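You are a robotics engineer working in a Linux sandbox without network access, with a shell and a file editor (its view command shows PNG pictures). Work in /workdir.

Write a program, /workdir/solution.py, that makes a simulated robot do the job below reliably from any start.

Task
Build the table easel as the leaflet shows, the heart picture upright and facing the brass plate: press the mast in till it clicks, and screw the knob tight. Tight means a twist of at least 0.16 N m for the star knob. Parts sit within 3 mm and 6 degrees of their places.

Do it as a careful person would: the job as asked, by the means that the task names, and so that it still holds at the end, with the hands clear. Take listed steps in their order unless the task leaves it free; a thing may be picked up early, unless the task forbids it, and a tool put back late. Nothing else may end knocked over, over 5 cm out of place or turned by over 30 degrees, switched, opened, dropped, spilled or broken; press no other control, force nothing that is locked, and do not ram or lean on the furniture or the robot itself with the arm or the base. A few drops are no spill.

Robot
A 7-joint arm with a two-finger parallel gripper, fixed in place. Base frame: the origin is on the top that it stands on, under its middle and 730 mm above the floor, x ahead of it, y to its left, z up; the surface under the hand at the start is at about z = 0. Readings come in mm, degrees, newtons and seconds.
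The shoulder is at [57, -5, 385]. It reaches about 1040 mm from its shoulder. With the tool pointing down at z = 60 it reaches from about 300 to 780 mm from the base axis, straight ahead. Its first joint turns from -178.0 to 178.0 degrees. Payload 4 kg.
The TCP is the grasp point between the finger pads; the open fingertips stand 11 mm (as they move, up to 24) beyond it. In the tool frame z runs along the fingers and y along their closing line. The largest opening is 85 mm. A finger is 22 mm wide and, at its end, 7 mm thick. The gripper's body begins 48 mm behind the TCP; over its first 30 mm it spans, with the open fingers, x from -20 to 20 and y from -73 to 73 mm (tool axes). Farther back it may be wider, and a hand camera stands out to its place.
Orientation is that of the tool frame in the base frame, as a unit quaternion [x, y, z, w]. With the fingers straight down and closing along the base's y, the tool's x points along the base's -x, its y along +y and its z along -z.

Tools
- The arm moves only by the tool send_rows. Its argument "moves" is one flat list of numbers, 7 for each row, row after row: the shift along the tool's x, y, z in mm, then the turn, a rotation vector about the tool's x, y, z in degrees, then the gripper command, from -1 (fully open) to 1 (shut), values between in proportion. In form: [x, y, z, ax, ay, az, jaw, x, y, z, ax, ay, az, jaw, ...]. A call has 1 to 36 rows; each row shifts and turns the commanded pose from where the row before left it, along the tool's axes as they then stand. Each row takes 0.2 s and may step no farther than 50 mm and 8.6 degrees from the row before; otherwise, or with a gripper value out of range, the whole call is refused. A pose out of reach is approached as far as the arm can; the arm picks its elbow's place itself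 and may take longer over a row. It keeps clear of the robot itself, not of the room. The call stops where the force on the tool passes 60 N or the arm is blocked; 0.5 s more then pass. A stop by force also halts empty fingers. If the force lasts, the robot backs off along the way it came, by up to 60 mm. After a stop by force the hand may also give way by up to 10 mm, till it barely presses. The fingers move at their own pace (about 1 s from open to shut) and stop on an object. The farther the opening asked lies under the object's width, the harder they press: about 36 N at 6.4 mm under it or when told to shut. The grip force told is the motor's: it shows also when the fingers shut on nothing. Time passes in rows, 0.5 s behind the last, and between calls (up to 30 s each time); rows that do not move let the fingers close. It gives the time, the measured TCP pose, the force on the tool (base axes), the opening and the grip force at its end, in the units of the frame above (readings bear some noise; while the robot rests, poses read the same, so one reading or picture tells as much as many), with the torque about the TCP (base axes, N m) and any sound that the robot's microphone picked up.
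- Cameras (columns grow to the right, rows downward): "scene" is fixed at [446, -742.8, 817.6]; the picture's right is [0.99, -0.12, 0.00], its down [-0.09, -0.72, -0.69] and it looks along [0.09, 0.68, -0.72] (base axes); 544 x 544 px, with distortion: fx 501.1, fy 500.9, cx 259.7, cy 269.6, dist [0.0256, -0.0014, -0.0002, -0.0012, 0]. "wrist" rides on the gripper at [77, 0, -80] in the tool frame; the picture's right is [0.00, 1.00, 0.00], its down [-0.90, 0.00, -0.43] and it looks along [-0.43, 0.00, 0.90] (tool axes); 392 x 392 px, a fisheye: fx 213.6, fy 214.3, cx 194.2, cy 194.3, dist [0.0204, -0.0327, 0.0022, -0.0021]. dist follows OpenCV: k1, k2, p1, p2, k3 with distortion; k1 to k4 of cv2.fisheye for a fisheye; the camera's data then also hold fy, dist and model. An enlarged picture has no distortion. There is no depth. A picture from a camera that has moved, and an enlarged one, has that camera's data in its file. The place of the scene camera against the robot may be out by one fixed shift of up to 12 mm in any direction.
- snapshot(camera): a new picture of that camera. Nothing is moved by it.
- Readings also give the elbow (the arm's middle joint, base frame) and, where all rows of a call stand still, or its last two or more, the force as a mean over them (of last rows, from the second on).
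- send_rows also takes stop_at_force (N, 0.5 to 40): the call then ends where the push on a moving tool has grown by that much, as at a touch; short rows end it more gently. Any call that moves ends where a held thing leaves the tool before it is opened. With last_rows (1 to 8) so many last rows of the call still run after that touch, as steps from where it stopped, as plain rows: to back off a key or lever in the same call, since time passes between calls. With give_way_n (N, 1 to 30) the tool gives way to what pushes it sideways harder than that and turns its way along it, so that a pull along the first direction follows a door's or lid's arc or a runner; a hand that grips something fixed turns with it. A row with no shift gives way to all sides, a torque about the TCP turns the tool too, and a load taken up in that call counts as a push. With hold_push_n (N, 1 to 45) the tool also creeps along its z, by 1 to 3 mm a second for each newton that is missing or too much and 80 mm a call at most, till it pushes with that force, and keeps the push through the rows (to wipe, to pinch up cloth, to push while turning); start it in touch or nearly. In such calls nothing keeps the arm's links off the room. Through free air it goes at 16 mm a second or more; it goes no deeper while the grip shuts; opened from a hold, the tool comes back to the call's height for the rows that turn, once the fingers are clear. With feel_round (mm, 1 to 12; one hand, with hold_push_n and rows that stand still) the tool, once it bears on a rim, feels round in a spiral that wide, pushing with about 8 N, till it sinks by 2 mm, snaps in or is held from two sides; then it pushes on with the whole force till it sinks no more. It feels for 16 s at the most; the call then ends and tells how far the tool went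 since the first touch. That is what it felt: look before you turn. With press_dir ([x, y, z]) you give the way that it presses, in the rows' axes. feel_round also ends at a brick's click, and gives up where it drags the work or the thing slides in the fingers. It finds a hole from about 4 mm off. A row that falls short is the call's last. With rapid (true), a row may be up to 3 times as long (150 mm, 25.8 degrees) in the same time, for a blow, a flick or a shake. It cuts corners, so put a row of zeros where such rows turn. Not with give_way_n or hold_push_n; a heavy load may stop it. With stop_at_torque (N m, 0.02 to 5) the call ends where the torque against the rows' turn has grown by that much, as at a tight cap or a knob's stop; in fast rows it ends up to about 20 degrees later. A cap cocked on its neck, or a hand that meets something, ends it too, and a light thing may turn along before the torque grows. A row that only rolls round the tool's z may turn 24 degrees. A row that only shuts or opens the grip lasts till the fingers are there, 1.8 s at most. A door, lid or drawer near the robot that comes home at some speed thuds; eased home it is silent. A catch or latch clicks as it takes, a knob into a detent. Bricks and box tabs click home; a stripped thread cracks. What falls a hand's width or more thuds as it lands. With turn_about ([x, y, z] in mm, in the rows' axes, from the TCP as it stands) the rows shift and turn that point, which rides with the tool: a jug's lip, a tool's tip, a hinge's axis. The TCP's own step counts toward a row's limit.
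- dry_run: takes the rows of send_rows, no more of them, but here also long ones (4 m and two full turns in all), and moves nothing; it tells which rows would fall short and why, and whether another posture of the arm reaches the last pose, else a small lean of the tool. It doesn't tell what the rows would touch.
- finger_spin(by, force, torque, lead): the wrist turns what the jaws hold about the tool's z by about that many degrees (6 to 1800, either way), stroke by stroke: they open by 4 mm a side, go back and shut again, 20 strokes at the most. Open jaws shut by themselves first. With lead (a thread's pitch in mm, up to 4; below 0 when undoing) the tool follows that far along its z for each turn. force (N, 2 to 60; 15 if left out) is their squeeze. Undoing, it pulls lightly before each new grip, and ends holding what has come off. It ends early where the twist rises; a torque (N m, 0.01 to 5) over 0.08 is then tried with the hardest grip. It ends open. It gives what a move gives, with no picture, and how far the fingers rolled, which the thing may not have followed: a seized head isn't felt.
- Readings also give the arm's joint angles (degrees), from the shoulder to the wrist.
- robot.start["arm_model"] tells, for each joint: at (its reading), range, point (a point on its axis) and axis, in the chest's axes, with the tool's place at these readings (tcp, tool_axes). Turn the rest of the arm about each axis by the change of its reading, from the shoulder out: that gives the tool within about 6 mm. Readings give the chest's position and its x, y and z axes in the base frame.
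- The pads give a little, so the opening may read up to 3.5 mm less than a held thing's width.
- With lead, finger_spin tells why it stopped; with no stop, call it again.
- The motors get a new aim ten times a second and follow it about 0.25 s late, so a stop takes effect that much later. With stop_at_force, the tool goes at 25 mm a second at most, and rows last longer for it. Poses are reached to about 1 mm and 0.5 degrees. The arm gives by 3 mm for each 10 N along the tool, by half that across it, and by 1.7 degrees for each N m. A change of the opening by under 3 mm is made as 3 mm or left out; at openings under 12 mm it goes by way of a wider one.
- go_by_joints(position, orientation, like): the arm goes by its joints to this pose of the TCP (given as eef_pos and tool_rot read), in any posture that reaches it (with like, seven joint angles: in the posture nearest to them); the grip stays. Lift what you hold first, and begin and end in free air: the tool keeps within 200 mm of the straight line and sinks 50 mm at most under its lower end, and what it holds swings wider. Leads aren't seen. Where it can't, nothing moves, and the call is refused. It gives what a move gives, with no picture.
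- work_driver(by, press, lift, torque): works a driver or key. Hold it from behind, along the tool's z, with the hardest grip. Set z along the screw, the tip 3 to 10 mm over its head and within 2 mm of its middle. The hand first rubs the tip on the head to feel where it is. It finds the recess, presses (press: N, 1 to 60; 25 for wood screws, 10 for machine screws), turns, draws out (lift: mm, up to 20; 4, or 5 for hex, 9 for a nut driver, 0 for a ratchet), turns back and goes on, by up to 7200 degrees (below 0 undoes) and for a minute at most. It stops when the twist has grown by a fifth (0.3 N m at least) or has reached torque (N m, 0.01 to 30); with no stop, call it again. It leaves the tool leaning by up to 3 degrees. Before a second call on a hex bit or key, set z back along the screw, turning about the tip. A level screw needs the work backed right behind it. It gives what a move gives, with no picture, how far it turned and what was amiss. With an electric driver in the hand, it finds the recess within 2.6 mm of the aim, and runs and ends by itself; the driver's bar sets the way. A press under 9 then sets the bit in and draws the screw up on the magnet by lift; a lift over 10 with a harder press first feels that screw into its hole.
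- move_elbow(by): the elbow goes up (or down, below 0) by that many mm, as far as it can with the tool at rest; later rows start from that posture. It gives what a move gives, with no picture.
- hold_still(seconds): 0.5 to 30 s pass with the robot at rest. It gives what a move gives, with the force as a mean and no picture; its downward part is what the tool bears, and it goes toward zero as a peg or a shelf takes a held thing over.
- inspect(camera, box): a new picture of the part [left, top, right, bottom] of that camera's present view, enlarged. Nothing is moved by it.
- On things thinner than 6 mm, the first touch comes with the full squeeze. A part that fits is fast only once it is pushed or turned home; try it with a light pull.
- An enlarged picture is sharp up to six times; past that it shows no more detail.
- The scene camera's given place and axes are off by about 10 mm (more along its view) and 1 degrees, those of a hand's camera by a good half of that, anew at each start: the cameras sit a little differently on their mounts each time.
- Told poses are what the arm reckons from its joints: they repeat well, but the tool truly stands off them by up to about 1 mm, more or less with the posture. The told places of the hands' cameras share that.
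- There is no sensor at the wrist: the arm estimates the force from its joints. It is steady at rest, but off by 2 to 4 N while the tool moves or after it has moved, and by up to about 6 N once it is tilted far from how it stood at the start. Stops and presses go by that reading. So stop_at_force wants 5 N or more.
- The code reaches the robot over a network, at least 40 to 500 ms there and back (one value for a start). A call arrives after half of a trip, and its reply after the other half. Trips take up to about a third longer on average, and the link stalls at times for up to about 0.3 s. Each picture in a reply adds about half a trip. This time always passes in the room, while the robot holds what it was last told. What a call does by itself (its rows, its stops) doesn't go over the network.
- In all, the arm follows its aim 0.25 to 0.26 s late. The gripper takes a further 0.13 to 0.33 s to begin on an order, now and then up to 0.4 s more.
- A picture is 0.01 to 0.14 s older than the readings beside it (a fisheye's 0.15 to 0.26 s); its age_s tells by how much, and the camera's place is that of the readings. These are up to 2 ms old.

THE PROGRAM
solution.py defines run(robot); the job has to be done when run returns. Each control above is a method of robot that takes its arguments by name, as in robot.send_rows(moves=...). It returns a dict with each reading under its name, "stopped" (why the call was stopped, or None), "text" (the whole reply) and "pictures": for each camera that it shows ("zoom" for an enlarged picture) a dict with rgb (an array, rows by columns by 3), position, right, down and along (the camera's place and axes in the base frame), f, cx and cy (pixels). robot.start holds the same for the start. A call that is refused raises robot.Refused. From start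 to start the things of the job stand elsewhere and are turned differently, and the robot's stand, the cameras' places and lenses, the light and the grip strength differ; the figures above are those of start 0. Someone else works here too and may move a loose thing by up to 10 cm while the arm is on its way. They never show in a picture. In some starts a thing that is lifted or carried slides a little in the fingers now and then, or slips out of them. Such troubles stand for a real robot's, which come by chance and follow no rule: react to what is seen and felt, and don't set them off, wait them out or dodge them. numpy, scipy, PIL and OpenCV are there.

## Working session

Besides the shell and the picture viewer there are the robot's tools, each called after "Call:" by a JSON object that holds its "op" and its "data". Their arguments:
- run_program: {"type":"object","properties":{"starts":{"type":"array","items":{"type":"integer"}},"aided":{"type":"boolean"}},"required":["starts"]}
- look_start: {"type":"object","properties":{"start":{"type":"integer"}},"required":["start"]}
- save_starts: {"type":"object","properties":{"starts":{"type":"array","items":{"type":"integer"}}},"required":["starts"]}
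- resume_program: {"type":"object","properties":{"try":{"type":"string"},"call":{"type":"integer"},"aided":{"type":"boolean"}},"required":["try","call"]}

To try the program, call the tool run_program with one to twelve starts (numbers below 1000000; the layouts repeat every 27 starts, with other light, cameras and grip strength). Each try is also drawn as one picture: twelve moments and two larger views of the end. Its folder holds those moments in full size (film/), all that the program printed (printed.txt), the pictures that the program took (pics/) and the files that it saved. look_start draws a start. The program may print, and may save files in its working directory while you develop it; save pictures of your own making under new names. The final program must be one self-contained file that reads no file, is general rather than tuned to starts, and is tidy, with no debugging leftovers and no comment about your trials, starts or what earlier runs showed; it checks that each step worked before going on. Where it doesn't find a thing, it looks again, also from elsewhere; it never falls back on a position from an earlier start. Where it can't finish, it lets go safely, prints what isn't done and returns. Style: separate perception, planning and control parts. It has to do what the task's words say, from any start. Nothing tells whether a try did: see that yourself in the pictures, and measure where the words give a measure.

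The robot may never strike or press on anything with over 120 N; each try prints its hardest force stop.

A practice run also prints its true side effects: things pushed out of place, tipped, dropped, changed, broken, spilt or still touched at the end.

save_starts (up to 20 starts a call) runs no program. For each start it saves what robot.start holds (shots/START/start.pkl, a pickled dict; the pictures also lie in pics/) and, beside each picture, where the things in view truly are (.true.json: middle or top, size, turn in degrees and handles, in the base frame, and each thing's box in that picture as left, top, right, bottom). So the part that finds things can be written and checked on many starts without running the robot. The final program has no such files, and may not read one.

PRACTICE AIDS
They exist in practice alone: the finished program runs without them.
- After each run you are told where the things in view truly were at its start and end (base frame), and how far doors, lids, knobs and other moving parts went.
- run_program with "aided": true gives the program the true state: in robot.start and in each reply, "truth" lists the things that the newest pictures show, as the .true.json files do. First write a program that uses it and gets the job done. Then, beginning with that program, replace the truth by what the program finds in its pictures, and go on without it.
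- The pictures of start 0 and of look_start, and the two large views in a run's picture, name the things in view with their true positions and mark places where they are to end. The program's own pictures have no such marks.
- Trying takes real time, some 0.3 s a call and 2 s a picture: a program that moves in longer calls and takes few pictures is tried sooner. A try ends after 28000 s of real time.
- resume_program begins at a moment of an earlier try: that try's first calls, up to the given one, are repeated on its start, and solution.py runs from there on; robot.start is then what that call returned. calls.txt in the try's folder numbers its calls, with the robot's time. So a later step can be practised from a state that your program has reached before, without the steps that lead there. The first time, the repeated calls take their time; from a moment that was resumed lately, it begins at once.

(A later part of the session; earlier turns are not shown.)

```bash
cd /workdir && cat src/f_grasps.py src/g_body.py
```

```text
def pinches(shape):
    """Where the pads may press on a part: (point, closing axis, width, drawback)."""
    levels = (2, 4, 6, 9, 12, 14, 16)
    if shape is MAST:
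        return [(z * Z + off * np.cross(axis, Z), axis, width, (132 - z) / 50 + (axis is X) * 0.2 + abs(off) / 3)
                for z in (132, 108, 87, 45) for axis, width in ((Y, 14), (X, 22)) for off in (0, 4, -4, 7, -7)]
    if shape is LEDGE:
        return ([((x, 0, z), Y, 52.8, abs(z - 9) / 6 + abs(x) / 25)
                 for x in (-58, -50, -40, -30, 0, 30, 40, 50, 58) for z in levels]
                + [((x, y, 9), Z, 18, 1) for x in (-55, -30, 30, 55) for y in (-15, 0, 15)])
    if shape is PICTURE:
        return [((x, 0, 58.5 + z), Y, 16, (abs(abs(x) - 38) + abs(abs(z) - 25)) / 40)
                for x in (-46, -39, -20, 20, 39, 46) for z in (-44, -25, 25, 44)]
    if shape is HOLDER:
        return ([((x, 0, z), Y, 53, abs(z - 9) / 6 + abs(x) / 20) for x in (-12, 0, 12) for z in levels]
                + [((0, 13, z), X, 56, 1 + abs(z - 9) / 6) for z in levels]
                + [((x, 12, 9), Z, 18, 1) for x in (-18, 18)])
    return [((0, 0, z), heading(a), 32, abs(z - 14) / 4) for a in range(0, 180, 30) for z in (6.5, 9, 11.5, 14, 16.5)]


def between_pads(shape, seen):
    """The pose of a part in the tool's frame once the pads have squared and centred it."""
    axes = [seen[:3, :3] @ np.cross(Z, np.cross(seen[1, :3], Z))] if shape is KNOB else [*seen[:3, :3].T, *-seen[:3, :3].T]
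    closing = unit(max(axes, key=lambda axis: axis[1]))
    squared = turn(unit(np.cross(closing, Y)), angle(closing, Y)) @ pose(seen[:3, :3])
    pivot = apply(inverse(seen), (0, 0, 12))
    squared = shift(*(0, 0, 12) - apply(squared, pivot)) @ squared
    return shift(y=-apply(squared, shape.middle)[1]) @ squared


class Grasps:
    """A set of tool poses in a part's frame, with the widths that they grip and their drawbacks."""

    def __init__(self, tools, widths, drawbacks):
        self.tools, self.widths, self.drawbacks = np.array(tools), np.array(widths), np.array(drawbacks)

    def __getitem__(self, chosen):
        return Grasps(self.tools[chosen], self.widths[chosen], self.drawbacks[chosen])


@functools.lru_cache(None)
def grasps_of(shape):
    tools, widths, drawbacks = [], [], []
    for (point, axis, width, drawback), side in itertools.product(pinches(shape), (1, -1)):
        fan = shift(*point) @ turn(axis, np.arange(0, 360, 7.5)) @ frame(Y if axis is Z else -Z, side * axis)
        if shape is not PICTURE:
            fan = fan[fan[:, 2, 2] * np.sign(point[2] - shape.middle[2]) < 0.2]
        fan = fan @ shift(z=8 - fingertip(width))
        tools += list(fan)
        widths += [width] * len(fan)
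        crowded = np.linalg.norm(apply(inverse(fan), shape.points) - CAMERA, axis=2).min(1) < 85
        drawbacks += list(drawback + 1.5 * (fan[:, 0, 0] * point[0] < -10) + 3 * crowded)
    return Grasps(tools, widths, drawbacks)


class Handling:
    """Chooses how to take a part and where to bring it: to its seat or, to take it anew, to a free spot.

    The margins for a part that is held are smaller than those that its grasp was chosen with.
    """

    BACK, HOVER, TWIST = 85, 22, -50

    def __init__(self, scene, shape):
        self.scene, self.shape, self.grasps = scene, shape, grasps_of(shape)
        self.twist = self.TWIST if shape is KNOB else 0
        self.leads_on = functools.cache(lambda k: self.direct(self.spots[0][k]) is not None)

    def path(self, at, tools, rise, twist=0):
        """For each grasp: the tool drawn back from the part (which it has given a twist), on it, and with it raised."""
        on = at @ tools
        return np.stack([at @ turn(Z, twist) @ tools @ shift(z=-self.BACK), on, pose(position=rise) @ on], -3)

    def headroom(self, at, grasps):
        """How far the fingertips stay above the lowest point of the part."""
        on = at @ grasps.tools
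        lowest = on[:, 2, 3] + fingertip(grasps.widths) * on[:, 2, 2]
        lowest -= 11 * np.abs(on[:, 2, 0]) + (grasps.widths / 2 + 7) * np.abs(on[:, 2, 1])
        return lowest - apply(at, self.shape.points)[..., 2].min(-1)

    def suits(self, at, grasps, held=False):
        """Which grasps come from above and keep off the ground."""
        upright = angle((at @ grasps.tools)[:, :3, 2], -Z) < (88 if held else 80)
        return upright & (self.headroom(at, grasps) > (-8 if held else 0.8))

    def costs(self, at, grasps, rise, twist=0, held=False):
        """How awkward grasps are with the part at a pose, or one grasp at many; infinite where they are ruled out."""
        todo = self.suits(at, grasps, held)
        at, tools = np.broadcast_arrays(at, grasps.tools)
        spare = np.full(len(todo), -99.0)
        spare[todo] = self.scene.arm.reach(self.path(at[todo], tools[todo], rise, twist))[1]
        lean = angle((at @ tools)[:, :3, 2], -Z) / (15 if twist else 35)
        failures = sum(1.5 * (np.maximum(*gap(grip, at @ tools)) < 14) for grip in self.scene.failed_grips if len(todo))
        return np.where(spare > (0 if held else 4), lean ** 2 + np.maximum(0, 12 - spare) / 6 + failures, np.inf)

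    def play(self, at, tool, width, rise, least=0, held=False):
        """The widest play of the fingers with which the hand gets to and from this grasp freely, or 0."""
        scene, leeway = self.scene, 2 * held
        back, on, raised = self.path(at, tool, rise)
        way, shut = between(back, on, np.linspace(0, 1, 7)), hand_shape(round(width)).points
        if scene.room(apply(between(on, raised, np.linspace(0, 1, 8)), shut), self.shape) + leeway < 0.5:
            return 0
        for play, margin in PLAYS:
            points = apply(way, hand_shape(round(min(85, width + play))).points).reshape(-1, 3)
            high = points[points[:, 2] > scene.table + 16]
            if play >= least and scene.room(high, self.shape) + leeway > margin:
                if min(scene.room(points, self.shape), Thing(self.shape, at).distance(points)) + leeway > 2:
                    return play
        return 0

    def lift(self):
        return (40 if self.shape in RACKS else 30) * Z

    def hover(self, seat):
        return (STEPS[self.shape].entry + self.HOVER) * seat[:3, 2]

    def seats(self):
        return self.scene.seat(self.shape) @ turn(Z, np.arange(self.shape.turns) * 360 / self.shape.turns)

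    def seating_costs(self, grasps, held=False):
        """The costs of the grasps at each of the part's like turns in its seat."""
        return np.array([self.costs(seat, grasps, self.hover(seat), self.twist, held) for seat in self.seats()])

    def endings(self):
        return self.seating_costs(self.grasps)

    def direct(self, at, extra=0.0):
        """The best grasp that takes the part from this pose to its seat, with the fingers' play, or None."""
        grasps, seats, found = self.grasps, self.seats(), []
        useful = np.flatnonzero(np.isfinite(self.endings).any(0))
        costs = self.endings[:, useful] + (grasps.drawbacks + extra)[useful] + self.costs(at, grasps[useful], self.lift())
        play_here = functools.cache(lambda k: self.play(at, grasps.tools[k], grasps.widths[k], self.lift()))
        for turned, k in cheapest(costs, 400):
            if found and costs[turned, k] > min(cost for cost, _ in found):
                break
            tool, width, seat, play = grasps.tools[useful[k]], grasps.widths[useful[k]], seats[turned], play_here(useful[k])
            if play and self.play(seat, tool, width, self.hover(seat), 14):
                found.append((costs[turned, k] + (PLAYS[0][0] - play) / 10, (tool, width, play)))
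        return min(found, key=lambda f: f[0])[1] if found else None

    def rests(self):
        """The ways for the part to lie that some grasp leads on from, each with how easily it topples."""
        onward = self.grasps[np.isfinite(self.endings).any(0)]
        rests = [resting(self.shape, rest) for rest in RESTS[self.shape]]
        sizes = [np.ptp(apply(rest, self.shape.points), axis=0) for rest in rests]
        return [(rest, size[2] / size[:2].min()) for rest, size in zip(rests, sizes)
                if size[2] < 13 * size[:2].min() and self.suits(rest, onward).any()]

    def spots(self):
        """Poses of the part at rest on free, level places, and their drawbacks."""
        scene, spots, drawbacks = self.scene, np.zeros((0, 4, 4)), []
        for (rank, site), (rest, tippy) in itertools.product(enumerate(scene.free_sites(self.shape)), self.rests):
            for at in shift(*site) @ turn(Z, np.arange(0, 360, 30)) @ rest:
                points = apply(at, self.shape.points)
                rim = site + (points - site) * (1.2, 1.2, 0)
                if np.ptp(scene.ground(rim)) < 1 and scene.room(points + 30 * Z, self.shape) > 20:
                    spots, drawbacks = np.r_[spots, [at]], drawbacks + [rank / 5 + tippy / 3]
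        return spots, np.array(drawbacks)

    def stopover(self, tool, width, hand, held=False):
        """Where to let go of the part with this grasp, or None; and whether it can go from there straight to its seat."""
        (spots, drawbacks), grasp, nearest = self.spots, Grasps([tool], [width], [0]), None
        drops = np.maximum(0, 0.8 - self.headroom(spots, grasp))
        distances, swings = gap(hand, spots @ tool)
        costs = self.costs(spots, grasp, self.lift(), 0, held) + drawbacks + drops / 2 + distances / 250 + swings / 60
        for (k,) in cheapest(costs, 40 if held else 12):
            over = shift(z=drops[k]) @ spots[k]
            if self.play(over, tool, width, self.lift(), 14, held):
                if self.leads_on(k):
                    return over, True
                nearest = over if nearest is None else nearest
        return nearest, False

    def askew(self, at):
        """Level grasps across the part at a slant, for a part out of square reach; it swings round as they shut."""
        grasps = self.grasps[np.abs((at @ self.grasps.tools)[:, 2, 1]) < 0.5]
        on = at @ grasps.tools
        pads = on @ pose(position=(fingertip(grasps.widths)[:, None] - 8) * Z)
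        across = on[:, :3, 1] * (1, 1, 0)
        level = frame(np.cross(on[:, :3, 0], across), across)
        slants = np.array([0, 14, -14, 22, -22, 29, -29])
        tools = pose(position=pads[:, :3, 3]) @ turn(Z, slants)[:, None] @ level @ inverse(pads) @ on
        return Grasps((inverse(at) @ tools).reshape(-1, 4, 4), np.tile(grasps.widths, len(slants)),
                      (grasps.drawbacks + np.abs(slants)[:, None] / 5).ravel())

    def grasp(self, at, hand):
        """How to take the part: the tool's pose in its frame, the width to grip and the play to come with; or None."""
        found = self.direct(at, gap(hand, at @ self.grasps.tools)[1] / 150)
        if found or not self.rests:
            return found
        for tool, width, play in itertools.islice(self.takings(at, self.grasps, hand), 30):
            spot, leads_on = self.stopover(tool, width, at @ tool)
            if leads_on:
                return tool, width, play
            if found is None and spot is not None and spot[2, 2] > at[2, 2] + 0.5:
                found = tool, width, play
        return found or next(self.takings(at, self.askew(at), hand, True), None)

    def takings(self, at, grasps, hand, loosely=False):
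        """Those of the grasps that take the part from this pose and could lay it down in a useful way; the best first."""
        grasps = grasps[np.any([self.suits(rest, grasps, loosely) for rest, _ in self.rests], 0)]
        costs = self.costs(at, grasps, self.lift()) + grasps.drawbacks + gap(hand, at @ grasps.tools)[1] / 150
        for (k,) in cheapest(costs, 400):
            play = self.play(at, grasps.tools[k], grasps.widths[k], self.lift())
            if play:
                yield grasps.tools[k], grasps.widths[k], play

    def destination(self, tool, width, hand, anew):
        """Where to bring the held part, or None, and whether that is its seat; a free spot is favoured to take it anew."""
        spot, seats = self.stopover(tool, width, hand, True)[0] if anew else None, self.seats()
        costs = self.seating_costs(Grasps([tool], [width], [0]), True)[:, 0] + gap(hand, seats @ tool)[1] / 150
        for (turned,) in cheapest(costs, len(seats) * (spot is None)):
            if self.play(seats[turned], tool, width, self.hover(seats[turned]), held=True):
                return seats[turned], True
        return spot if anew else self.stopover(tool, width, hand, True)[0], False

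    def turning(self, knob, hand):
        """The path to a square grip on the knob on its stud."""
        square = knob @ shift(z=6 + fingertip(32)) @ turn(Y, 180)
        paths = self.path(square, turn(Z, np.arange(0, 360, 30)), 0 * Z)[:, :2]
        spare = self.scene.arm.reach(paths)[1]
        return paths[np.argmax(np.minimum(spare, 15) - gap(hand, paths[:, 0])[1] / 30)]


# By how much the fingers open beyond a part's width, and how far the hand then has to keep from other things.
PLAYS = ((32, 10), (24, 7), (14, 5), (9, 2))


def cheapest(costs, count):
    """The indices of the lowest finite costs, in order."""
    order = np.argsort(costs, axis=None)[:min(count, np.isfinite(costs).sum())]
    return zip(*np.unravel_index(order, costs.shape))


# ======================================================================================
# Control
# ======================================================================================

class Setback(Exception):
    """A step didn't work out."""


class Lost(Setback):
    """A part isn't where it was."""


class Gone(Setback):
    """A part wasn't found anywhere."""


class Blocked(Setback):
    """The arm didn't get through on a way that seemed free."""


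class Refusal(Setback):
    """The robot declined a call."""


class Body:
    """Moves the arm and the gripper."""

    def __init__(self, robot):
        self.robot, self.reading = robot, robot.start
        self.arm = Arm(robot.start)
        self.scene = Scene(self.arm)
        self.aim, self.asked, self.settled = self.tool, 85.0, False
        self.held, self.held_width = None, 0.0

    def call(self, control, **arguments):
        try:
            self.reading = getattr(self.robot, control)(**arguments)
        except self.robot.Refused as refusal:
            self.aim = self.tool
            raise Refusal(f"{control} was refused: {refusal}") from None
        self.settled = control == "hold_still"
        if control != "send_rows" or self.reading["stopped"]:
            self.aim = self.tool
        if self.held and self.opening < self.held_width - 6:
            self.scene.parts[self.held.shape], self.held = self.cargo[0], None
            self.grip(self.held_width + 9)
            raise Lost("it slipped out of the fingers")
        return self.reading

    @property
    def tool(self):
        return pose(Rotation.from_quat(self.reading["tool_rot"]).as_matrix(), self.reading["eef_pos"])

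    @property
    def posture(self):
        return np.array(self.reading["joint angles"], float)

    @property
    def opening(self):
        return float(self.reading["gripper_width"])

    @property
    def hand(self):
        return Thing(hand_shape(round(self.opening)), self.tool)

    @property
    def force(self):
        return np.array(self.reading["contact_force"], float)

    @property
    def cargo(self):
        """What the hand holds, if anything, at its pose in the room."""
        return [Thing(self.held.shape, self.tool @ self.held.pose)] if self.held else []

    @property
    def load(self):
        """The points, in the tool's frame, of the hand and of what it holds."""
        points = self.hand.shape.points
        return np.vstack([points, apply(self.held.pose, self.held.shape.points)]) if self.held else points

    def rows(self, steps, **options):
        jaw = 1 - 2 * self.asked / 85
        return self.call("send_rows", moves=[float(v) for step in steps for v in (*step, jaw)], **options)

    def grip(self, opening):
        self.asked = float(np.clip(opening, 0, 85))
        self.rows([np.zeros(6)])

    def settle(self):
        if not self.settled:
            self.call("hold_still", seconds=0.5)

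    def follow(self, path, **options):
        """Moves the tool through poses, with a row for each; tells whether it was stopped on the way."""
        path, self.aim = np.array([self.aim, *path]), path[-1]
        return bool(self.rows(to_vector(inverse(path[:-1]) @ path[1:]), **options)["stopped"])

    def line(self, goal, speed=200, **options):
        """Moves the tool straight to a pose; tells whether it was stopped on the way."""
        distance, swing = gap(self.aim, goal)
        count = int(np.clip(np.ceil(max(distance / (0.2 * speed), swing / 7)), 1, 36))
        return self.follow(between(self.aim, goal, np.arange(1, count + 1) / count), **options)

    def wipe(self, path, push):
        """Moves the tool, which is in touch at the path's first pose, slowly along it while it pushes down."""
        steps = [between(a, b, np.linspace(0, 1, int(max(gap(a, b) / np.array([6, 3]))) + 2)[1:]) for a, b in zip(path, path[1:])]
        steps = np.concatenate([path[[0, 0]], *steps])
        steps = to_vector(inverse(np.r_[steps[:1], steps[:-1]]) @ steps)
        down = (-Z @ self.tool[:3, :3]).tolist()
        any(self.rows(steps[k:k + 36], hold_push_n=push, press_dir=down)["stopped"] for k in range(0, len(steps), 36))
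        self.aim = self.tool

    def holding_at(self, at):
        """The pose of the tool that has the held part at this pose."""
        return at @ inverse(self.held.pose)

    def near(self, goal):
        distance, swing = gap(self.tool, goal)
        return distance < 22 and swing < 12

    def swing(self, posture, splits=2):
        """Goes to a posture by the joints, in halves if it is refused as a whole; tells whether it was stopped."""
        goal = self.arm.chain(posture[None])[2][0]
        try:
            return bool(self.call("go_by_joints", position=goal[:3, 3].tolist(), like=posture.tolist(),
                                  orientation=Rotation.from_matrix(goal[:3, :3]).as_quat().tolist())["stopped"])
        except Refusal:
            if not splits:
                raise
            return self.swing((self.posture + posture) / 2, splits - 1) or self.swing(posture, splits - 1)

    def travel(self, path):
        """Takes the tool, clear of all that is known, to the first pose of a path that it is to follow from there."""
        goal, posture = path[0], self.arm.reach(path[None])[0][0, 0]
        if self.near(goal):
            self.line(goal, 60)
            return
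        way = None
        if self.held:
            way = self.scene.low_way(self.tool, self.posture, path, self.load, self.held.middle)
        if way is not None:
            stopped = any(self.follow(way[k:k + 36]) for k in range(0, len(way), 36))
        else:
            route = self.scene.route(self.tool, self.posture, goal, posture, self.load)
            if route is None:
                raise Setback("there is no free way")
            top, stops, over = route
            stopped = gap(self.tool, top)[0] > 5 and self.line(top)
            stopped = stopped or any(self.swing(stop) for stop in stops)
            stopped = stopped or gap(over, goal)[0] > 5 and self.line(goal)
        if stopped or gap(self.tool, goal)[0] > 15:
            raise Blocked("the arm fell short of its aim")
```

```bash
cd /workdir && cat src/i_job.py
```

```text
class Builder:
    """Does the steps of the leaflet."""

    TRIES = 10
    DITHER = ((0, 0), (0, 0), (1.2, 0), (-1.2, 0), (0, 1.2), (0, -1.2))
    CIRCLES = (0.8, 1.4, 2.0)
    LEAD, TIGHT_HEIGHT, TORQUE, SPINS = 1.25, 194, 0.28, 4

    def __init__(self, robot):
        self.body = Body(robot)
        self.scene, self.eyes = self.body.scene, Eyes(self.body)
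        self.misses, self.blocks, self.unloaded, self.origin = 0, 0, np.zeros(3), None

    def build(self):
        body = self.body
        body.line(shift(z=max(0, 350 - body.tool[2, 3])) @ body.tool)
        self.eyes.take_stock()
        for shape in STEPS:
            self.mount(shape)
            print(f"The {shape.name} is in place.")

    def mount(self, shape):
        """Works on a part until it sits in its place."""
        self.misses, lost, placed = 0, shape not in self.scene.parts, False
        for _ in range(self.TRIES):
            try:
                if lost:
                    self.eyes.recover(shape)
                    lost = placed = False
                if not (placed or self.body.held):
                    self.pick(shape)
                placed = placed or self.bring(shape)
                if placed:
                    if shape is KNOB:
                        self.tighten()
                    return self.scene.seated.append(shape)
            except Setback as setback:
                print(f"The {shape.name}: {setback}.")
                lost = isinstance(setback, Lost) or not (self.body.held or shape in self.scene.parts)
                self.blocks += isinstance(setback, (Blocked, Gone))
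                if self.blocks > 2:
                    break
        raise Setback(f"the {shape.name} could not be fitted")

    def approach(self, shape):
        """Brings the open hand before a part; gives the path to take it on, the width to grip and the fingers' play."""
        body, scene, looked = self.body, self.scene, False
        grasp = planned_for = None
        for _ in range(10):
            handling, thing = Handling(scene, shape), scene.parts[shape]
            if grasp is None or max(gap(planned_for, thing.pose)) > 5:
                grasp, planned_for = handling.grasp(thing.pose, body.tool), thing.pose
            if grasp is None and looked:
                self.shuffle(shape)
                continue
            if grasp is None:
                self.eyes.go_round(thing)
            else:
                tool, width, play = grasp
                path = handling.path(thing.pose, tool, handling.lift())
                if looked and body.near(path[0]):
                    return path, width, play
                with self.trying(path[1]):
                    body.travel(path)
                body.grip(width + play)
            if self.eyes.look(shape) is None:
                self.eyes.recover(shape)
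                grasp = None
            looked = True
        raise Setback("it keeps showing elsewhere")

    def shuffle(self, shape):
        """Makes a move with the fingertips on a part that can't be taken as it lies, and looks at the outcome."""
        body, scene = self.body, self.scene
        planner = Righting if shape is PICTURE and lies_flat(scene.parts[shape]) else Sliding
        move = planner(scene, shape).next_move()
        if move is None:
            raise Setback("there is no way to take it")
        body.travel(move.path)
        body.grip(move.opening)
        if move.drags and body.line(shift(z=-8) @ move.path[1], stop_at_force=6):
            body.wipe(move.path[1:], 9)
        elif not move.drags and not body.line(move.path[1], stop_at_force=8):
            body.line(move.path[2], 30)
            body.follow(move.path[3:-1])
        scene.place(shape, move.after)
        body.line(shift(z=50) @ body.aim, 60)
        body.aim = body.tool
        self.eyes.go_round(scene.parts[shape])
        if not self.eyes.confirm(shape):
            self.eyes.recover(shape)

    @contextlib.contextmanager
    def trying(self, grip):
        """Notes a grip if it fails, so that the next try favours another."""
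        try:
            yield
        except Setback:
            self.scene.failed_grips.append(grip)
            raise

    def close_on(self, back, on, width, play):
        """Moves the open fingers round a part and shuts them on it."""
        body = self.body
        body.grip(width + play)
        body.line(back)
        body.line(on, stop_at_force=12)
        if gap(body.tool, on)[0] > 3.5:
            body.line(back, 100)
            raise Setback("the hand met something on the way to it")
        body.grip(0)
        if not -4 < body.opening - width < 3:
            body.grip(width + play)
            body.line(back, 100)
            raise Setback("the fingers didn't shut on it")

    def pick(self, shape):
        body = self.body
        (back, on, raised), width, play = self.approach(shape)
        with self.trying(on):
            self.close_on(back, on, width, play)
        self.unloaded, self.origin = body.force, self.scene.parts.pop(shape).pose
        body.held, body.held_width = Thing(shape, between_pads(shape, inverse(body.tool) @ self.origin)), width
        if body.line(raised, stop_at_force=14) or not self.eyes.look_in_hand():
            body.line(on, stop_at_force=14)
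            self.let_go(play)
            raise Setback("it didn't come away as it should")

    def bring(self, shape):
        """Puts the held part in its seat or, if its grasp doesn't suit that, on a free spot; tells whether it sits."""
        body, scene, looked = self.body, self.scene, False
        for _ in range(5):
            handling, tool = Handling(scene, shape), inverse(body.held.pose)
            goal, final = handling.destination(tool, body.held_width, body.tool, self.misses > 2)
            if goal is None:
                goal = self.origin
                scene.failed_grips.append(goal @ tool)
            rise = handling.hover(goal) if final else handling.lift()
            path = handling.path(goal, tool, rise, handling.twist * final)[::-1]
            if looked and body.near(path[0]):
                break
            body.travel(path)
            self.eyes.look_in_hand()
            looked = not final or self.eyes.look_at_easel() is not None
            if not looked:
                self.eyes.recover(FOOT)
        else:
            raise Setback("its place keeps showing elsewhere")
        play = np.clip(handling.play(goal, tool, body.held_width, rise, held=True), 9, 24)
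        if not final:
            body.line(shift(z=8) @ body.holding_at(goal), 40)
            self.set_down(play)
            self.misses = 0
            return False
        if not self.insert(shape, goal @ shift(*self.DITHER[self.misses % len(self.DITHER)])):
            self.misses += 1
            self.ease()
            body.line(pose(position=rise) @ body.holding_at(goal), 25)
            raise Setback("it didn't go home")
        self.let_go(play)
        if shape is not KNOB and not self.eyes.sits(shape, STEPS[shape].seat) and shape is not MAST:
            raise Setback("it doesn't show in its place")
        return True

    def set_down(self, play):
        """Lowers the held part until it bears on something, and lets go."""
        body = self.body
        self.unloaded = body.force
        drop = min(body.cargo[0].corners[:, 2].min() + 25, apply(body.tool, body.hand.shape.points)[:, 2].min())
        body.line(shift(z=self.scene.table - drop) @ body.aim, 12, stop_at_force=5)
        self.let_go(play)

    def offset(self, goal):
        """Where the held part is, in the frame of its goal."""
        return apply(inverse(goal), self.body.cargo[0].pose[:3, 3])

    def insert(self, shape, goal):
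        """Takes the held part down along the goal's z axis; tells whether it went home."""
        body, step, slack = self.body, STEPS[shape], 4.5 if shape in (MAST, PICTURE, KNOB) else 2.5
        body.line(body.holding_at(goal @ shift(z=step.entry + 4)), 40)
        self.unloaded = body.force
        if step.neck and not self.coax(goal, step.neck):
            return False
        self.slide_down(goal, slack)
        if not -6 < self.offset(goal)[2] < slack:
            return False
        return self.press_home(goal) if shape is MAST else self.start_thread(goal) if shape is KNOB else True

    def coax(self, goal, neck):
        """Circles the held part down through the neck of its fit, ever wider; tells whether it got through."""
        body, way = self.body, np.arange(1, 37) / 36
        for radius in self.CIRCLES:
            if body.line(body.holding_at(goal @ shift(z=neck + 2.5)), 12, stop_at_force=8):
                self.eyes.look_in_hand()
                return False
            out = radius * np.minimum(1, 9 * np.minimum(way, 1 - way))
            helix = np.c_[out * np.cos(9 * np.pi * way), out * np.sin(9 * np.pi * way), neck + 2.5 - 7 * way]
            body.follow(body.holding_at(goal @ pose(position=helix)))
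            self.eyes.look_in_hand()
            if self.offset(goal)[2] < neck - 2:
                return True
            body.line(shift(z=7) @ body.aim, 20)
        return False

    def slide_down(self, goal, slack):
        """Lowers the held part until it bears; where it sticks too high, it yields to the side push and goes on."""
        body, aside, checks, off = self.body, np.zeros(2), 0, self.offset(goal)
        while checks < 3:
            before = off[2]
            body.line(body.holding_at(goal @ shift(*aside, -8)), stop_at_force=6 + 1.5 * checks)
            if abs(self.offset(goal)[2]) >= slack:
                self.eyes.look_in_hand()
            off = self.offset(goal)
            if off[2] < slack:
                break
            checks += off[2] > before - 3
            aside = off[:2] + np.clip(0.1 * (body.force - self.unloaded) @ goal[:3, :2], -0.5, 0.5)
            body.line(body.holding_at(goal @ shift(*aside, off[2] + 2)), 20)

    def press_home(self, goal):
        """Presses the mast down; tells whether its catch clicked."""
        body = self.body
        for force in (22, 14, 14):
            if not body.reading.get("heard"):
                body.line(pose(position=-10 * goal[:3, 2]) @ body.aim, 8, stop_at_force=force)
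        return bool(body.reading.get("heard"))

    def start_thread(self, goal):
        """Gives the knob a first twist on its stud; tells whether it then holds against a light pull."""
        body = self.body
        level = body.aim
        twisted = goal @ turn(Z, Handling.TWIST) @ inverse(goal) @ level
        body.line(shift(z=-1.2) @ twisted)
        self.unloaded = body.force
        body.line(shift(z=3) @ twisted, 10)
        holds = body.aim[2, 3] - body.tool[2, 3] > 1.5
        body.line(twisted, 10)
        self.unloaded = body.force
        return holds

    def tighten(self):
        """Takes the knob on its stud squarely and turns it down until it is tight."""
        body, scene, stud = self.body, self.scene, STEPS[KNOB].seat[:2, 3]
        self.eyes.sits(KNOB, shift(*stud, scene.parts[KNOB].pose[2, 3] - scene.table))
        knob = levelled(scene.seat(KNOB), scene.parts[KNOB].pose[2, 3])
        path = Handling(scene, KNOB).turning(knob, body.tool)
        body.travel(path)
        self.close_on(*path, 32, 14)
        spins = (body.call("finger_spin", by=900, force=15, torque=self.TORQUE, lead=self.LEAD) for _ in range(self.SPINS))
        tight = any("torque asked" in (reply["stopped"] or "") for reply in spins)
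        self.let_go(20)
        if not self.eyes.sits(KNOB, shift(*stud, self.TIGHT_HEIGHT)) or not tight:
            raise Setback("it isn't down and tight")

    def ease(self, keep=2):
        """Takes the push off the part, but for so many newtons."""
        body = self.body
        if body.force[2] - self.unloaded[2] > keep + 2:
            body.line(shift(z=body.tool[2, 3] - body.aim[2, 3] - 0.3 * keep) @ body.aim, 20)

    def let_go(self, play):
        body = self.body
        if body.held:
            self.ease()
            self.scene.parts[body.held.shape], body.held = body.cargo[0], None
        body.grip(body.held_width + play)
        body.line(body.aim @ shift(z=-Handling.BACK), 100)

    def finish(self):
        """Puts down whatever is still held, and takes the hand clear."""
        body = self.body
        try:
            if body.held:
                handling, tool = Handling(self.scene, body.held.shape), inverse(body.held.pose)
                spot = handling.stopover(tool, body.held_width, body.tool, True)[0]
                body.travel(handling.path(self.origin if spot is None else spot, tool, handling.lift())[::-1])
                self.set_down(14)
            for _, free, _ in self.scene.exits(body.tool, body.posture, body.load):
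                if self.scene.room(apply(free, body.load)) > 45:
                    body.line(free)
                    break
        except Setback as setback:
            print(f"Clearing the hand: {setback}.")


def run(robot):
    builder = Builder(robot)
    try:
        builder.build()
    except Exception as trouble:
        missing = ", ".join(shape.name for shape in STEPS if shape not in builder.scene.seated)
        print(f"Giving up: {trouble}. Not done: {missing}.")
    builder.finish()
```

```bash
cd /workdir && cat src/h_eyes.py
```

```text
class Eyes:
    """Takes the wrist camera to things and tells where they are."""

    SURE, SEEN = 0.33, 0.18
    TILES = ((-0.8, 0.1, -0.68, 0.22), (-0.1, 0.8, -0.68, 0.22), (-0.95, 0.13, -1.45, -0.37), (-0.13, 0.95, -1.45, -0.37))

    def __init__(self, body):
        self.body, self.scene = body, body.scene
        self.camera = body.robot.start["pictures"]["wrist"]
        told = pose(np.c_[self.camera["right"], self.camera["down"], self.camera["along"]], self.camera["position"])
        self.told_mount = self.mount = inverse(body.tool) @ told
        overview = body.robot.start["pictures"]["scene"]
        aim = overview["position"] - overview["along"] * overview["position"][2] / overview["along"][2]
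        self.audience = overview["position"]
        self.bearing = azimuth(aim - body.arm.shoulder)
        self.stations, self.survey = [], []

    def window(self, left, right, top, bottom):
        """An enlarged picture between these slopes off the camera's axis."""
        x, y = np.meshgrid(np.linspace(left, right, 9), np.linspace(top, bottom, 9))
        camera = self.camera
        lens = np.array([[camera["f"], 0, camera["cx"]], [0, camera["fy"], camera["cy"]], [0, 0, 1]])
        pixels = cv2.fisheye.distortPoints(np.dstack([x, y]).reshape(1, -1, 2), lens, np.array(camera["dist"][:4], float))
        u, v = pixels.reshape(9, 9, 2).transpose(2, 0, 1)
        box = np.clip([u[:, 0].max(), v[0].max(), u[:, -1].min(), v[-1].min()], 0, len(camera["rgb"]))
        self.body.settle()
        picture = self.body.robot.inspect(camera="wrist", box=[int(round(b)) for b in box])["pictures"]["zoom"]
        return View(picture, self.body.hand, self.mount)

    def zoom(self, points, margin=12):
        """An enlarged picture of these points, as far as the camera has them in view."""
        local = apply(inverse(self.body.tool @ self.mount), points)
        depth = np.maximum(local[:, 2:], 30)
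        low, high = (np.clip((local[:, :2] + side * margin) / depth, (-1, -1.2), (1, 0.75)) for side in (-1, 1))
        middle, half = (low.min(0) + high.max(0)) / 2, max((high.max(0) - low.min(0)).max() / 2, 0.16)
        return self.window(middle[0] - half, middle[0] + half, middle[1] - half, middle[1] + half)

    def go_and_see(self, point, distance, merit=None):
        """Takes the camera to a distance from a point, with the point in view above the fingers."""
        body = self.body
        turns = np.array([turn(Z, yaw) @ turn(Y, 180 + pitch) @ turn(X, roll) for yaw in range(0, 360, 20)
                          for pitch, roll in ((0, 0), (-15, 0), (15, 0), (-28, 0), (28, 0), (0, 25), (0, -25))])
        tools = shift(*point) @ turns @ shift(*-apply(self.mount, distance * unit((0, -0.2, 1))))
        postures, spare = body.arm.reach(tools[:, None])
        cost = np.abs(postures[:, 0] - body.posture).max(1) / 180 + angle(tools[:, :3, 2], -Z) / 30
        if merit:
            cost -= merit(tools)
        blockers = [thing for thing in self.scene.things() if np.linalg.norm(thing.middle - point) > 90]
        for k in np.argsort(cost):
            eye = (tools[k] @ self.mount)[:3, 3]
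            if spare[k] > 5 and not any(thing.hides(eye, point[None] + 15 * Z)[0] for thing in blockers):
                if self.scene.room_for_arm(postures[k], body.load) > FREE_AIR:
                    return body.travel(tools[k, None])
        raise Setback("there is no place to look from")

    def go_round(self, thing):
        """Takes the camera close to a part, to see it from another side and not end-on."""
        before = (self.body.tool @ self.mount)[:3, 3] - thing.middle

        def merit(tools):
            rays = unit((tools @ self.mount)[:, :3, 3] - thing.middle)
            end_on = np.abs(rays @ thing.pose[:3, 2]) * (thing.shape is MAST)
            return np.minimum(angle(rays, before), 25) / 15 - 8 * np.maximum(end_on, 0.75)

        self.go_and_see(thing.middle, 130 + 1.6 * thing.shape.radius, merit)

    def widen_survey(self):
        """Takes pictures of the table from the next station high above it; tells whether one was left."""
        body = self.body
        wall_known = any(thing.shape is WALL for thing in self.scene.fixed)
        offsets = np.array([-20, 20, 0, -55, 55] if wall_known else [-20, 20, 0])
        for bearing in np.clip(np.clip(self.bearing, -100, 50) + offsets, -120, 70):
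            out = heading(bearing)
            tool = frame(-Z - 0.27 * out, -out, body.arm.shoulder * (1, 1, 0) + 450 * out + 600 * Z) @ inverse(self.mount)
            if all(abs(bearing - done) > 10 for done in self.stations) and self.scene.room(apply(tool, body.load)) > 45:
                self.stations.append(bearing)
                body.travel(tool[None])
                self.survey += [self.window(*tile) for tile in self.TILES]
                return True
        return False

    def scan(self, shape, rests, ground, centre=(0, 0, 0), radius=1050, own=(), **options):
        """The pose of a shape in the survey, which is widened until the shape shows clearly; or None."""
        while True:
            for view in self.survey:
                view.settle(self.mount, view.hand, *(t for t in self.scene.things(*own) if t.shape not in (MAT, WALL)))
            merit, at = search(self.survey, shape, rests, ground, centre, radius, **options)
            if merit > self.SURE * (0.75 if shape.name == FOOT.name else 1) or not self.widen_survey():
                return at if merit > self.SEEN else None

    def take_stock(self):
        """Finds everything on the table."""
        scene = self.scene
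        self.widen_survey()
        self.widen_survey()
        leaflet = self.scan(LEAFLET, [LEAFLET_LEAN], scene.ground,
                            doubt=lambda poses: apply(inverse(poses), self.audience)[:, 2] < 0)
        if leaflet is not None:
            scene.fixed += [Thing(LEAFLET, leaflet), Thing(WALL, leaflet @ inverse(LEAFLET_LEAN))]
        for shape in (FOOT, PICTURE, MAST, LEDGE, HOLDER, KNOB):
            if shape in RACKS:
                at = self.scan(shape.joined(RACKS[shape]), SIDES[:1], lambda _: scene.table + MAT.high[2])
            else:
                at = self.scan(shape, SIDES[:1], scene.ground)
            if at is not None:
                scene.parts[shape] = Thing(shape, at)
            if shape is FOOT:
                self.calibrate()
            elif shape in RACKS and at is not None:
                scene.fixed.append(Thing(RACKS[shape], at))
                mat = self.scan(MAT, SIDES[:1], lambda _: scene.table, at[:3, 3], 160)
                if mat is not None:
                    scene.fixed.append(Thing(MAT, levelled(mat, scene.table)))
        self.survey = []

    def calibrate(self):
        """Learns how the camera sits on the hand by looking at the foot from several sides."""
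        sightings, turns = [], []

        def novelty(tools):
            every = np.concatenate([np.broadcast_to(turns[-3:], (len(tools), len(turns[-3:]), 3, 3)), tools[:, None, :3, :3]], 1)
            every = every - every.mean(1, keepdims=True)
            return -0.5 * np.linalg.inv(np.einsum("nkij,nkil->njl", every, every) + 0.03 * np.eye(3)).trace(0, 1, 2)

        if FOOT not in self.scene.parts:
            self.recover(FOOT)
        for distance in (480, 260, 330, 260) * 3:
            self.go_and_see(self.scene.parts[FOOT].middle, distance, novelty if turns else None)
            view = self.look(FOOT)
            if view is None:
                self.recover(FOOT)
                continue
            turns.append(self.body.tool[:3, :3])
            sightings.append((view, *fit([view], [self.scene.parts[FOOT]], [], (10, 10, 10, 3, 3, 3))))
            if len(sightings) >= 4:
                mount, foot, misfit = true_mount(self.told_mount, sightings[-4:], self.scene.parts[FOOT])
                if misfit < 4.5:
                    self.mount, self.scene.table = mount, foot[2, 3]
                    return self.scene.place(FOOT, levelled(foot, foot[2, 3]))
        raise Setback("the views of the foot don't agree")

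    def look(self, shape, sure=True):
        """Looks closely at a loose part from where the hand is, and notes its pose; gives the view, or None if it's gone.

        Unless one is sure which way round it lies, that is judged anew, and the part has to show clearly.
        """
        scene, others = self.scene, self.scene.things(shape)
        for _ in range(3):
            thing = scene.parts[shape]
            view = self.zoom(thing.corners)
            where, doubt = (thing.middle, 50, [thing.pose], others), turned_from(shape, thing.pose)
            if sure:
                merit, at = search([view], shape, [nearest_rest(thing)], scene.ground, *where, doubt=doubt)
            else:
                view.discount(others)
                merit, at = search_fallen([view], shape, scene.levels, *where, lambda poses: doubt(poses) / 4)
            if merit < (self.SEEN if sure else 0.8 * self.SURE):
                return None
            if shape in (MAST, LEDGE, HOLDER):
                at = which_way(view, Thing(shape, at), others, 150 * sure)
            scene.place(shape, at)
            if np.linalg.norm(scene.parts[shape].middle - thing.middle) < 16:
                return view
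        return None

    def sightings(self, shape):
        """Poses at which a missing part, or the easel, seems to lie: first near its last place, then anywhere."""
        scene, views, own, refuted = self.scene, [], (), np.zeros((0, 3))
        if shape is FOOT and FOOT in scene.parts:
            last, own = scene.easel(), (FOOT, *scene.seated)
        else:
            last = scene.parts.pop(shape, None)
        form, ground = (last.shape if last else shape), (scene.ground if shape is FOOT else scene.levels)

        def doubt(poses):
            middles = apply(poses, form.middle)
            again = (np.linalg.norm(middles[:, None] - refuted, axis=2) < 25).any(1)
            return 0.1 * again + 0.2 * scene.behind_leaflet(middles) + (turned_from(form, last.pose)(poses) / 4 if last else 0)

        for distance in (430, 520) if last else ():
            place, before = last.middle * (1, 1, 0), self.body.tool
            self.go_and_see(place, distance, (lambda tools: gap(before, tools)[1] / 60) if views else None)
            views.append(self.window(-0.52, 0.52, -0.72, 0.32))
            views[-1].settle(self.mount, self.body.hand, *self.body.cargo)
            views[-1].discount(scene.things(*own))
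            where = ground, place, 260, (), scene.things(*own), doubt
            merit, at = search(views, form, RESTS[FOOT], *where) if shape is FOOT else search_fallen(views, form, *where)
            if merit > 1.2 * self.SEEN:
                yield at
                refuted = np.r_[refuted, [apply(at, form.middle)]]
        self.stations, self.survey = [], []
        self.widen_survey()
        for _ in range(2):
            at = self.scan(form, RESTS[shape], ground, own=own, doubt=doubt)
            if at is None:
                break
            yield at
            refuted = np.r_[refuted, [apply(at, form.middle)]]
            self.widen_survey()

    def confirm(self, shape):
        """Whether a part that may have tumbled shows clearly near where it is thought to be; its pose is noted."""
        if self.look(shape, sure=False) is None:
            return False
        if shape is PICTURE and not lies_flat(self.scene.parts[shape]):
            self.look_at_face()
        return True

    def recover(self, shape):
        """Finds what isn't where it was thought to be, and makes sure of a part by a close look from another side."""
        scene = self.scene
        for at in self.sightings(shape):
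            scene.place(shape, at)
            if shape is FOOT:
                return
            self.go_round(scene.parts[shape])
            if self.confirm(shape):
                return
            del scene.parts[shape]
        raise Gone("it is nowhere to be seen")

    def look_in_hand(self):
        """Measures how the part sits between the pads; tells whether it showed there."""
        body, shape = self.body, self.body.held.shape
        view = self.zoom(body.cargo[0].corners)
        view.settle(self.mount)
        merit, at = find_held(view, Thing(shape, body.tool @ between_pads(shape, body.held.pose)), self.scene.parts.values())
        if merit > 0.7 * self.SEEN:
            body.held = Thing(shape, inverse(body.tool) @ at)
        return merit > 0.7 * self.SEEN

    def look_at_face(self):
        """Looks at the picture from its front, if need be from its back, and notes how it is turned."""
        scene = self.scene
        for _ in range(2):
            picture = scene.parts[PICTURE]
            front = -picture.pose[:3, 1]

            def facing(tools):
                sine = unit((tools @ self.mount)[:, :3, 3] - picture.middle) @ front
                return 6 * np.minimum(np.maximum(sine, -0.5 * sine), 0.6)

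            self.go_and_see(picture.middle, 300, facing)
            view, others = self.zoom(picture.corners), scene.things(PICTURE)
            hints = picture.pose @ LIKES[PICTURE]
            merit, at = search([view], PICTURE, [nearest_rest(picture)], scene.ground, picture.middle, 30, hints, others)
            if merit < self.SEEN:
                raise Lost("it doesn't show where it was")
            turns = min(at @ LIKES[PICTURE], key=lambda turned: gap(turned, picture.pose)[1]) @ LIKES[PICTURE]
            best = np.argmax([view.rate(PICTURE, turned[None], 1)[1, 0] + 0.02 * (k == 0) for k, turned in enumerate(turns)])
            scene.place(PICTURE, turns[best])
            if best < 4:
                break

    def look_at_easel(self):
        """Measures the foot and what sits on it; gives the view, or None if the easel is gone."""
        scene = self.scene
        for _ in range(3):
            easel = scene.easel()
            others, points = scene.things(FOOT, *scene.seated) + self.body.cargo, apply(easel.pose, easel.shape.marks[0])
            covered = np.any([thing.hides((self.body.tool @ self.mount)[:3, 3], points) for thing in (self.body.hand, *others)], 0)
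            view = self.zoom(np.vstack([points[~covered], scene.parts[FOOT].corners]))
            at = fit([view], [easel], others, (1, 1, 0.6, 0.08, 0.08, 0.3))[0]
            merit = score([view], easel.shape, at[None], 0.5, others)[0]
            rival, elsewhere = search([view], easel.shape, SIDES[:1], scene.ground, easel.middle, 50, (), others, tilt=0)
            if max(merit, rival) < 0.7 * self.SEEN:
                return None
            if rival < merit + 0.03:
                break
            at = levelled(elsewhere, scene.table)
            scene.place(FOOT, at)
        scene.place(FOOT, at)
        for shape in scene.seated:
            spread = (0.2, 0.2, 0.2, 0.1, 0.1, 0.3) if shape is MAST else (0.3, 0.3, 0.2, 0.2, 0.2, 1.2)
            scene.parts[shape] = Thing(shape, fit([view], [scene.parts[shape]], scene.things(shape) + self.body.cargo, spread)[0])
        return view

    def sits(self, shape, seat):
        """Whether the part shows at this pose on the easel; the pose that it shows at is noted."""
        scene = self.scene
        for _ in range(2):
            scene.place(shape, scene.parts[FOOT].pose @ seat)
            if shape is PICTURE:
                self.look_at_face()
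            if self.look_at_easel() is not None:
                break
            self.recover(FOOT)
            self.go_and_see(apply(scene.parts[FOOT].pose @ seat, shape.middle), 260)
        due, others = Thing(shape, scene.parts[FOOT].pose @ seat), scene.things(shape)
        view, found = self.zoom(due.corners), []
        seeds = scene.parts[shape].pose[None] if shape is PICTURE else due.pose @ turn(Z, np.arange(0, 60, 10) * (shape is KNOB))
        for spread, doubt in (((0.4, 0.4, 0.3, 0.4, 0.4, 2), 0), ((2, 2, 4, 4, 4, 3), 0.05)):
            for at in climb([view], shape, seeds, np.array(spread), 3, others):
                at = fit([view], [Thing(shape, at)], others, np.maximum(spread, 0.6))[0]
                found.append((score([view], shape, at[None], 0.4, others)[0] - doubt, at))
        merit, at = max(found, key=lambda f: f[0])
        scene.place(shape, at)
        if merit < self.SEEN:
            raise Lost("it doesn't show on the easel")
        swing = angle(at[:3, 2], due.pose[:3, 2]) if shape is KNOB else gap(at, due.pose)[1]
        return np.linalg.norm(scene.parts[shape].middle - due.middle) < 2.8 and swing < 5
```

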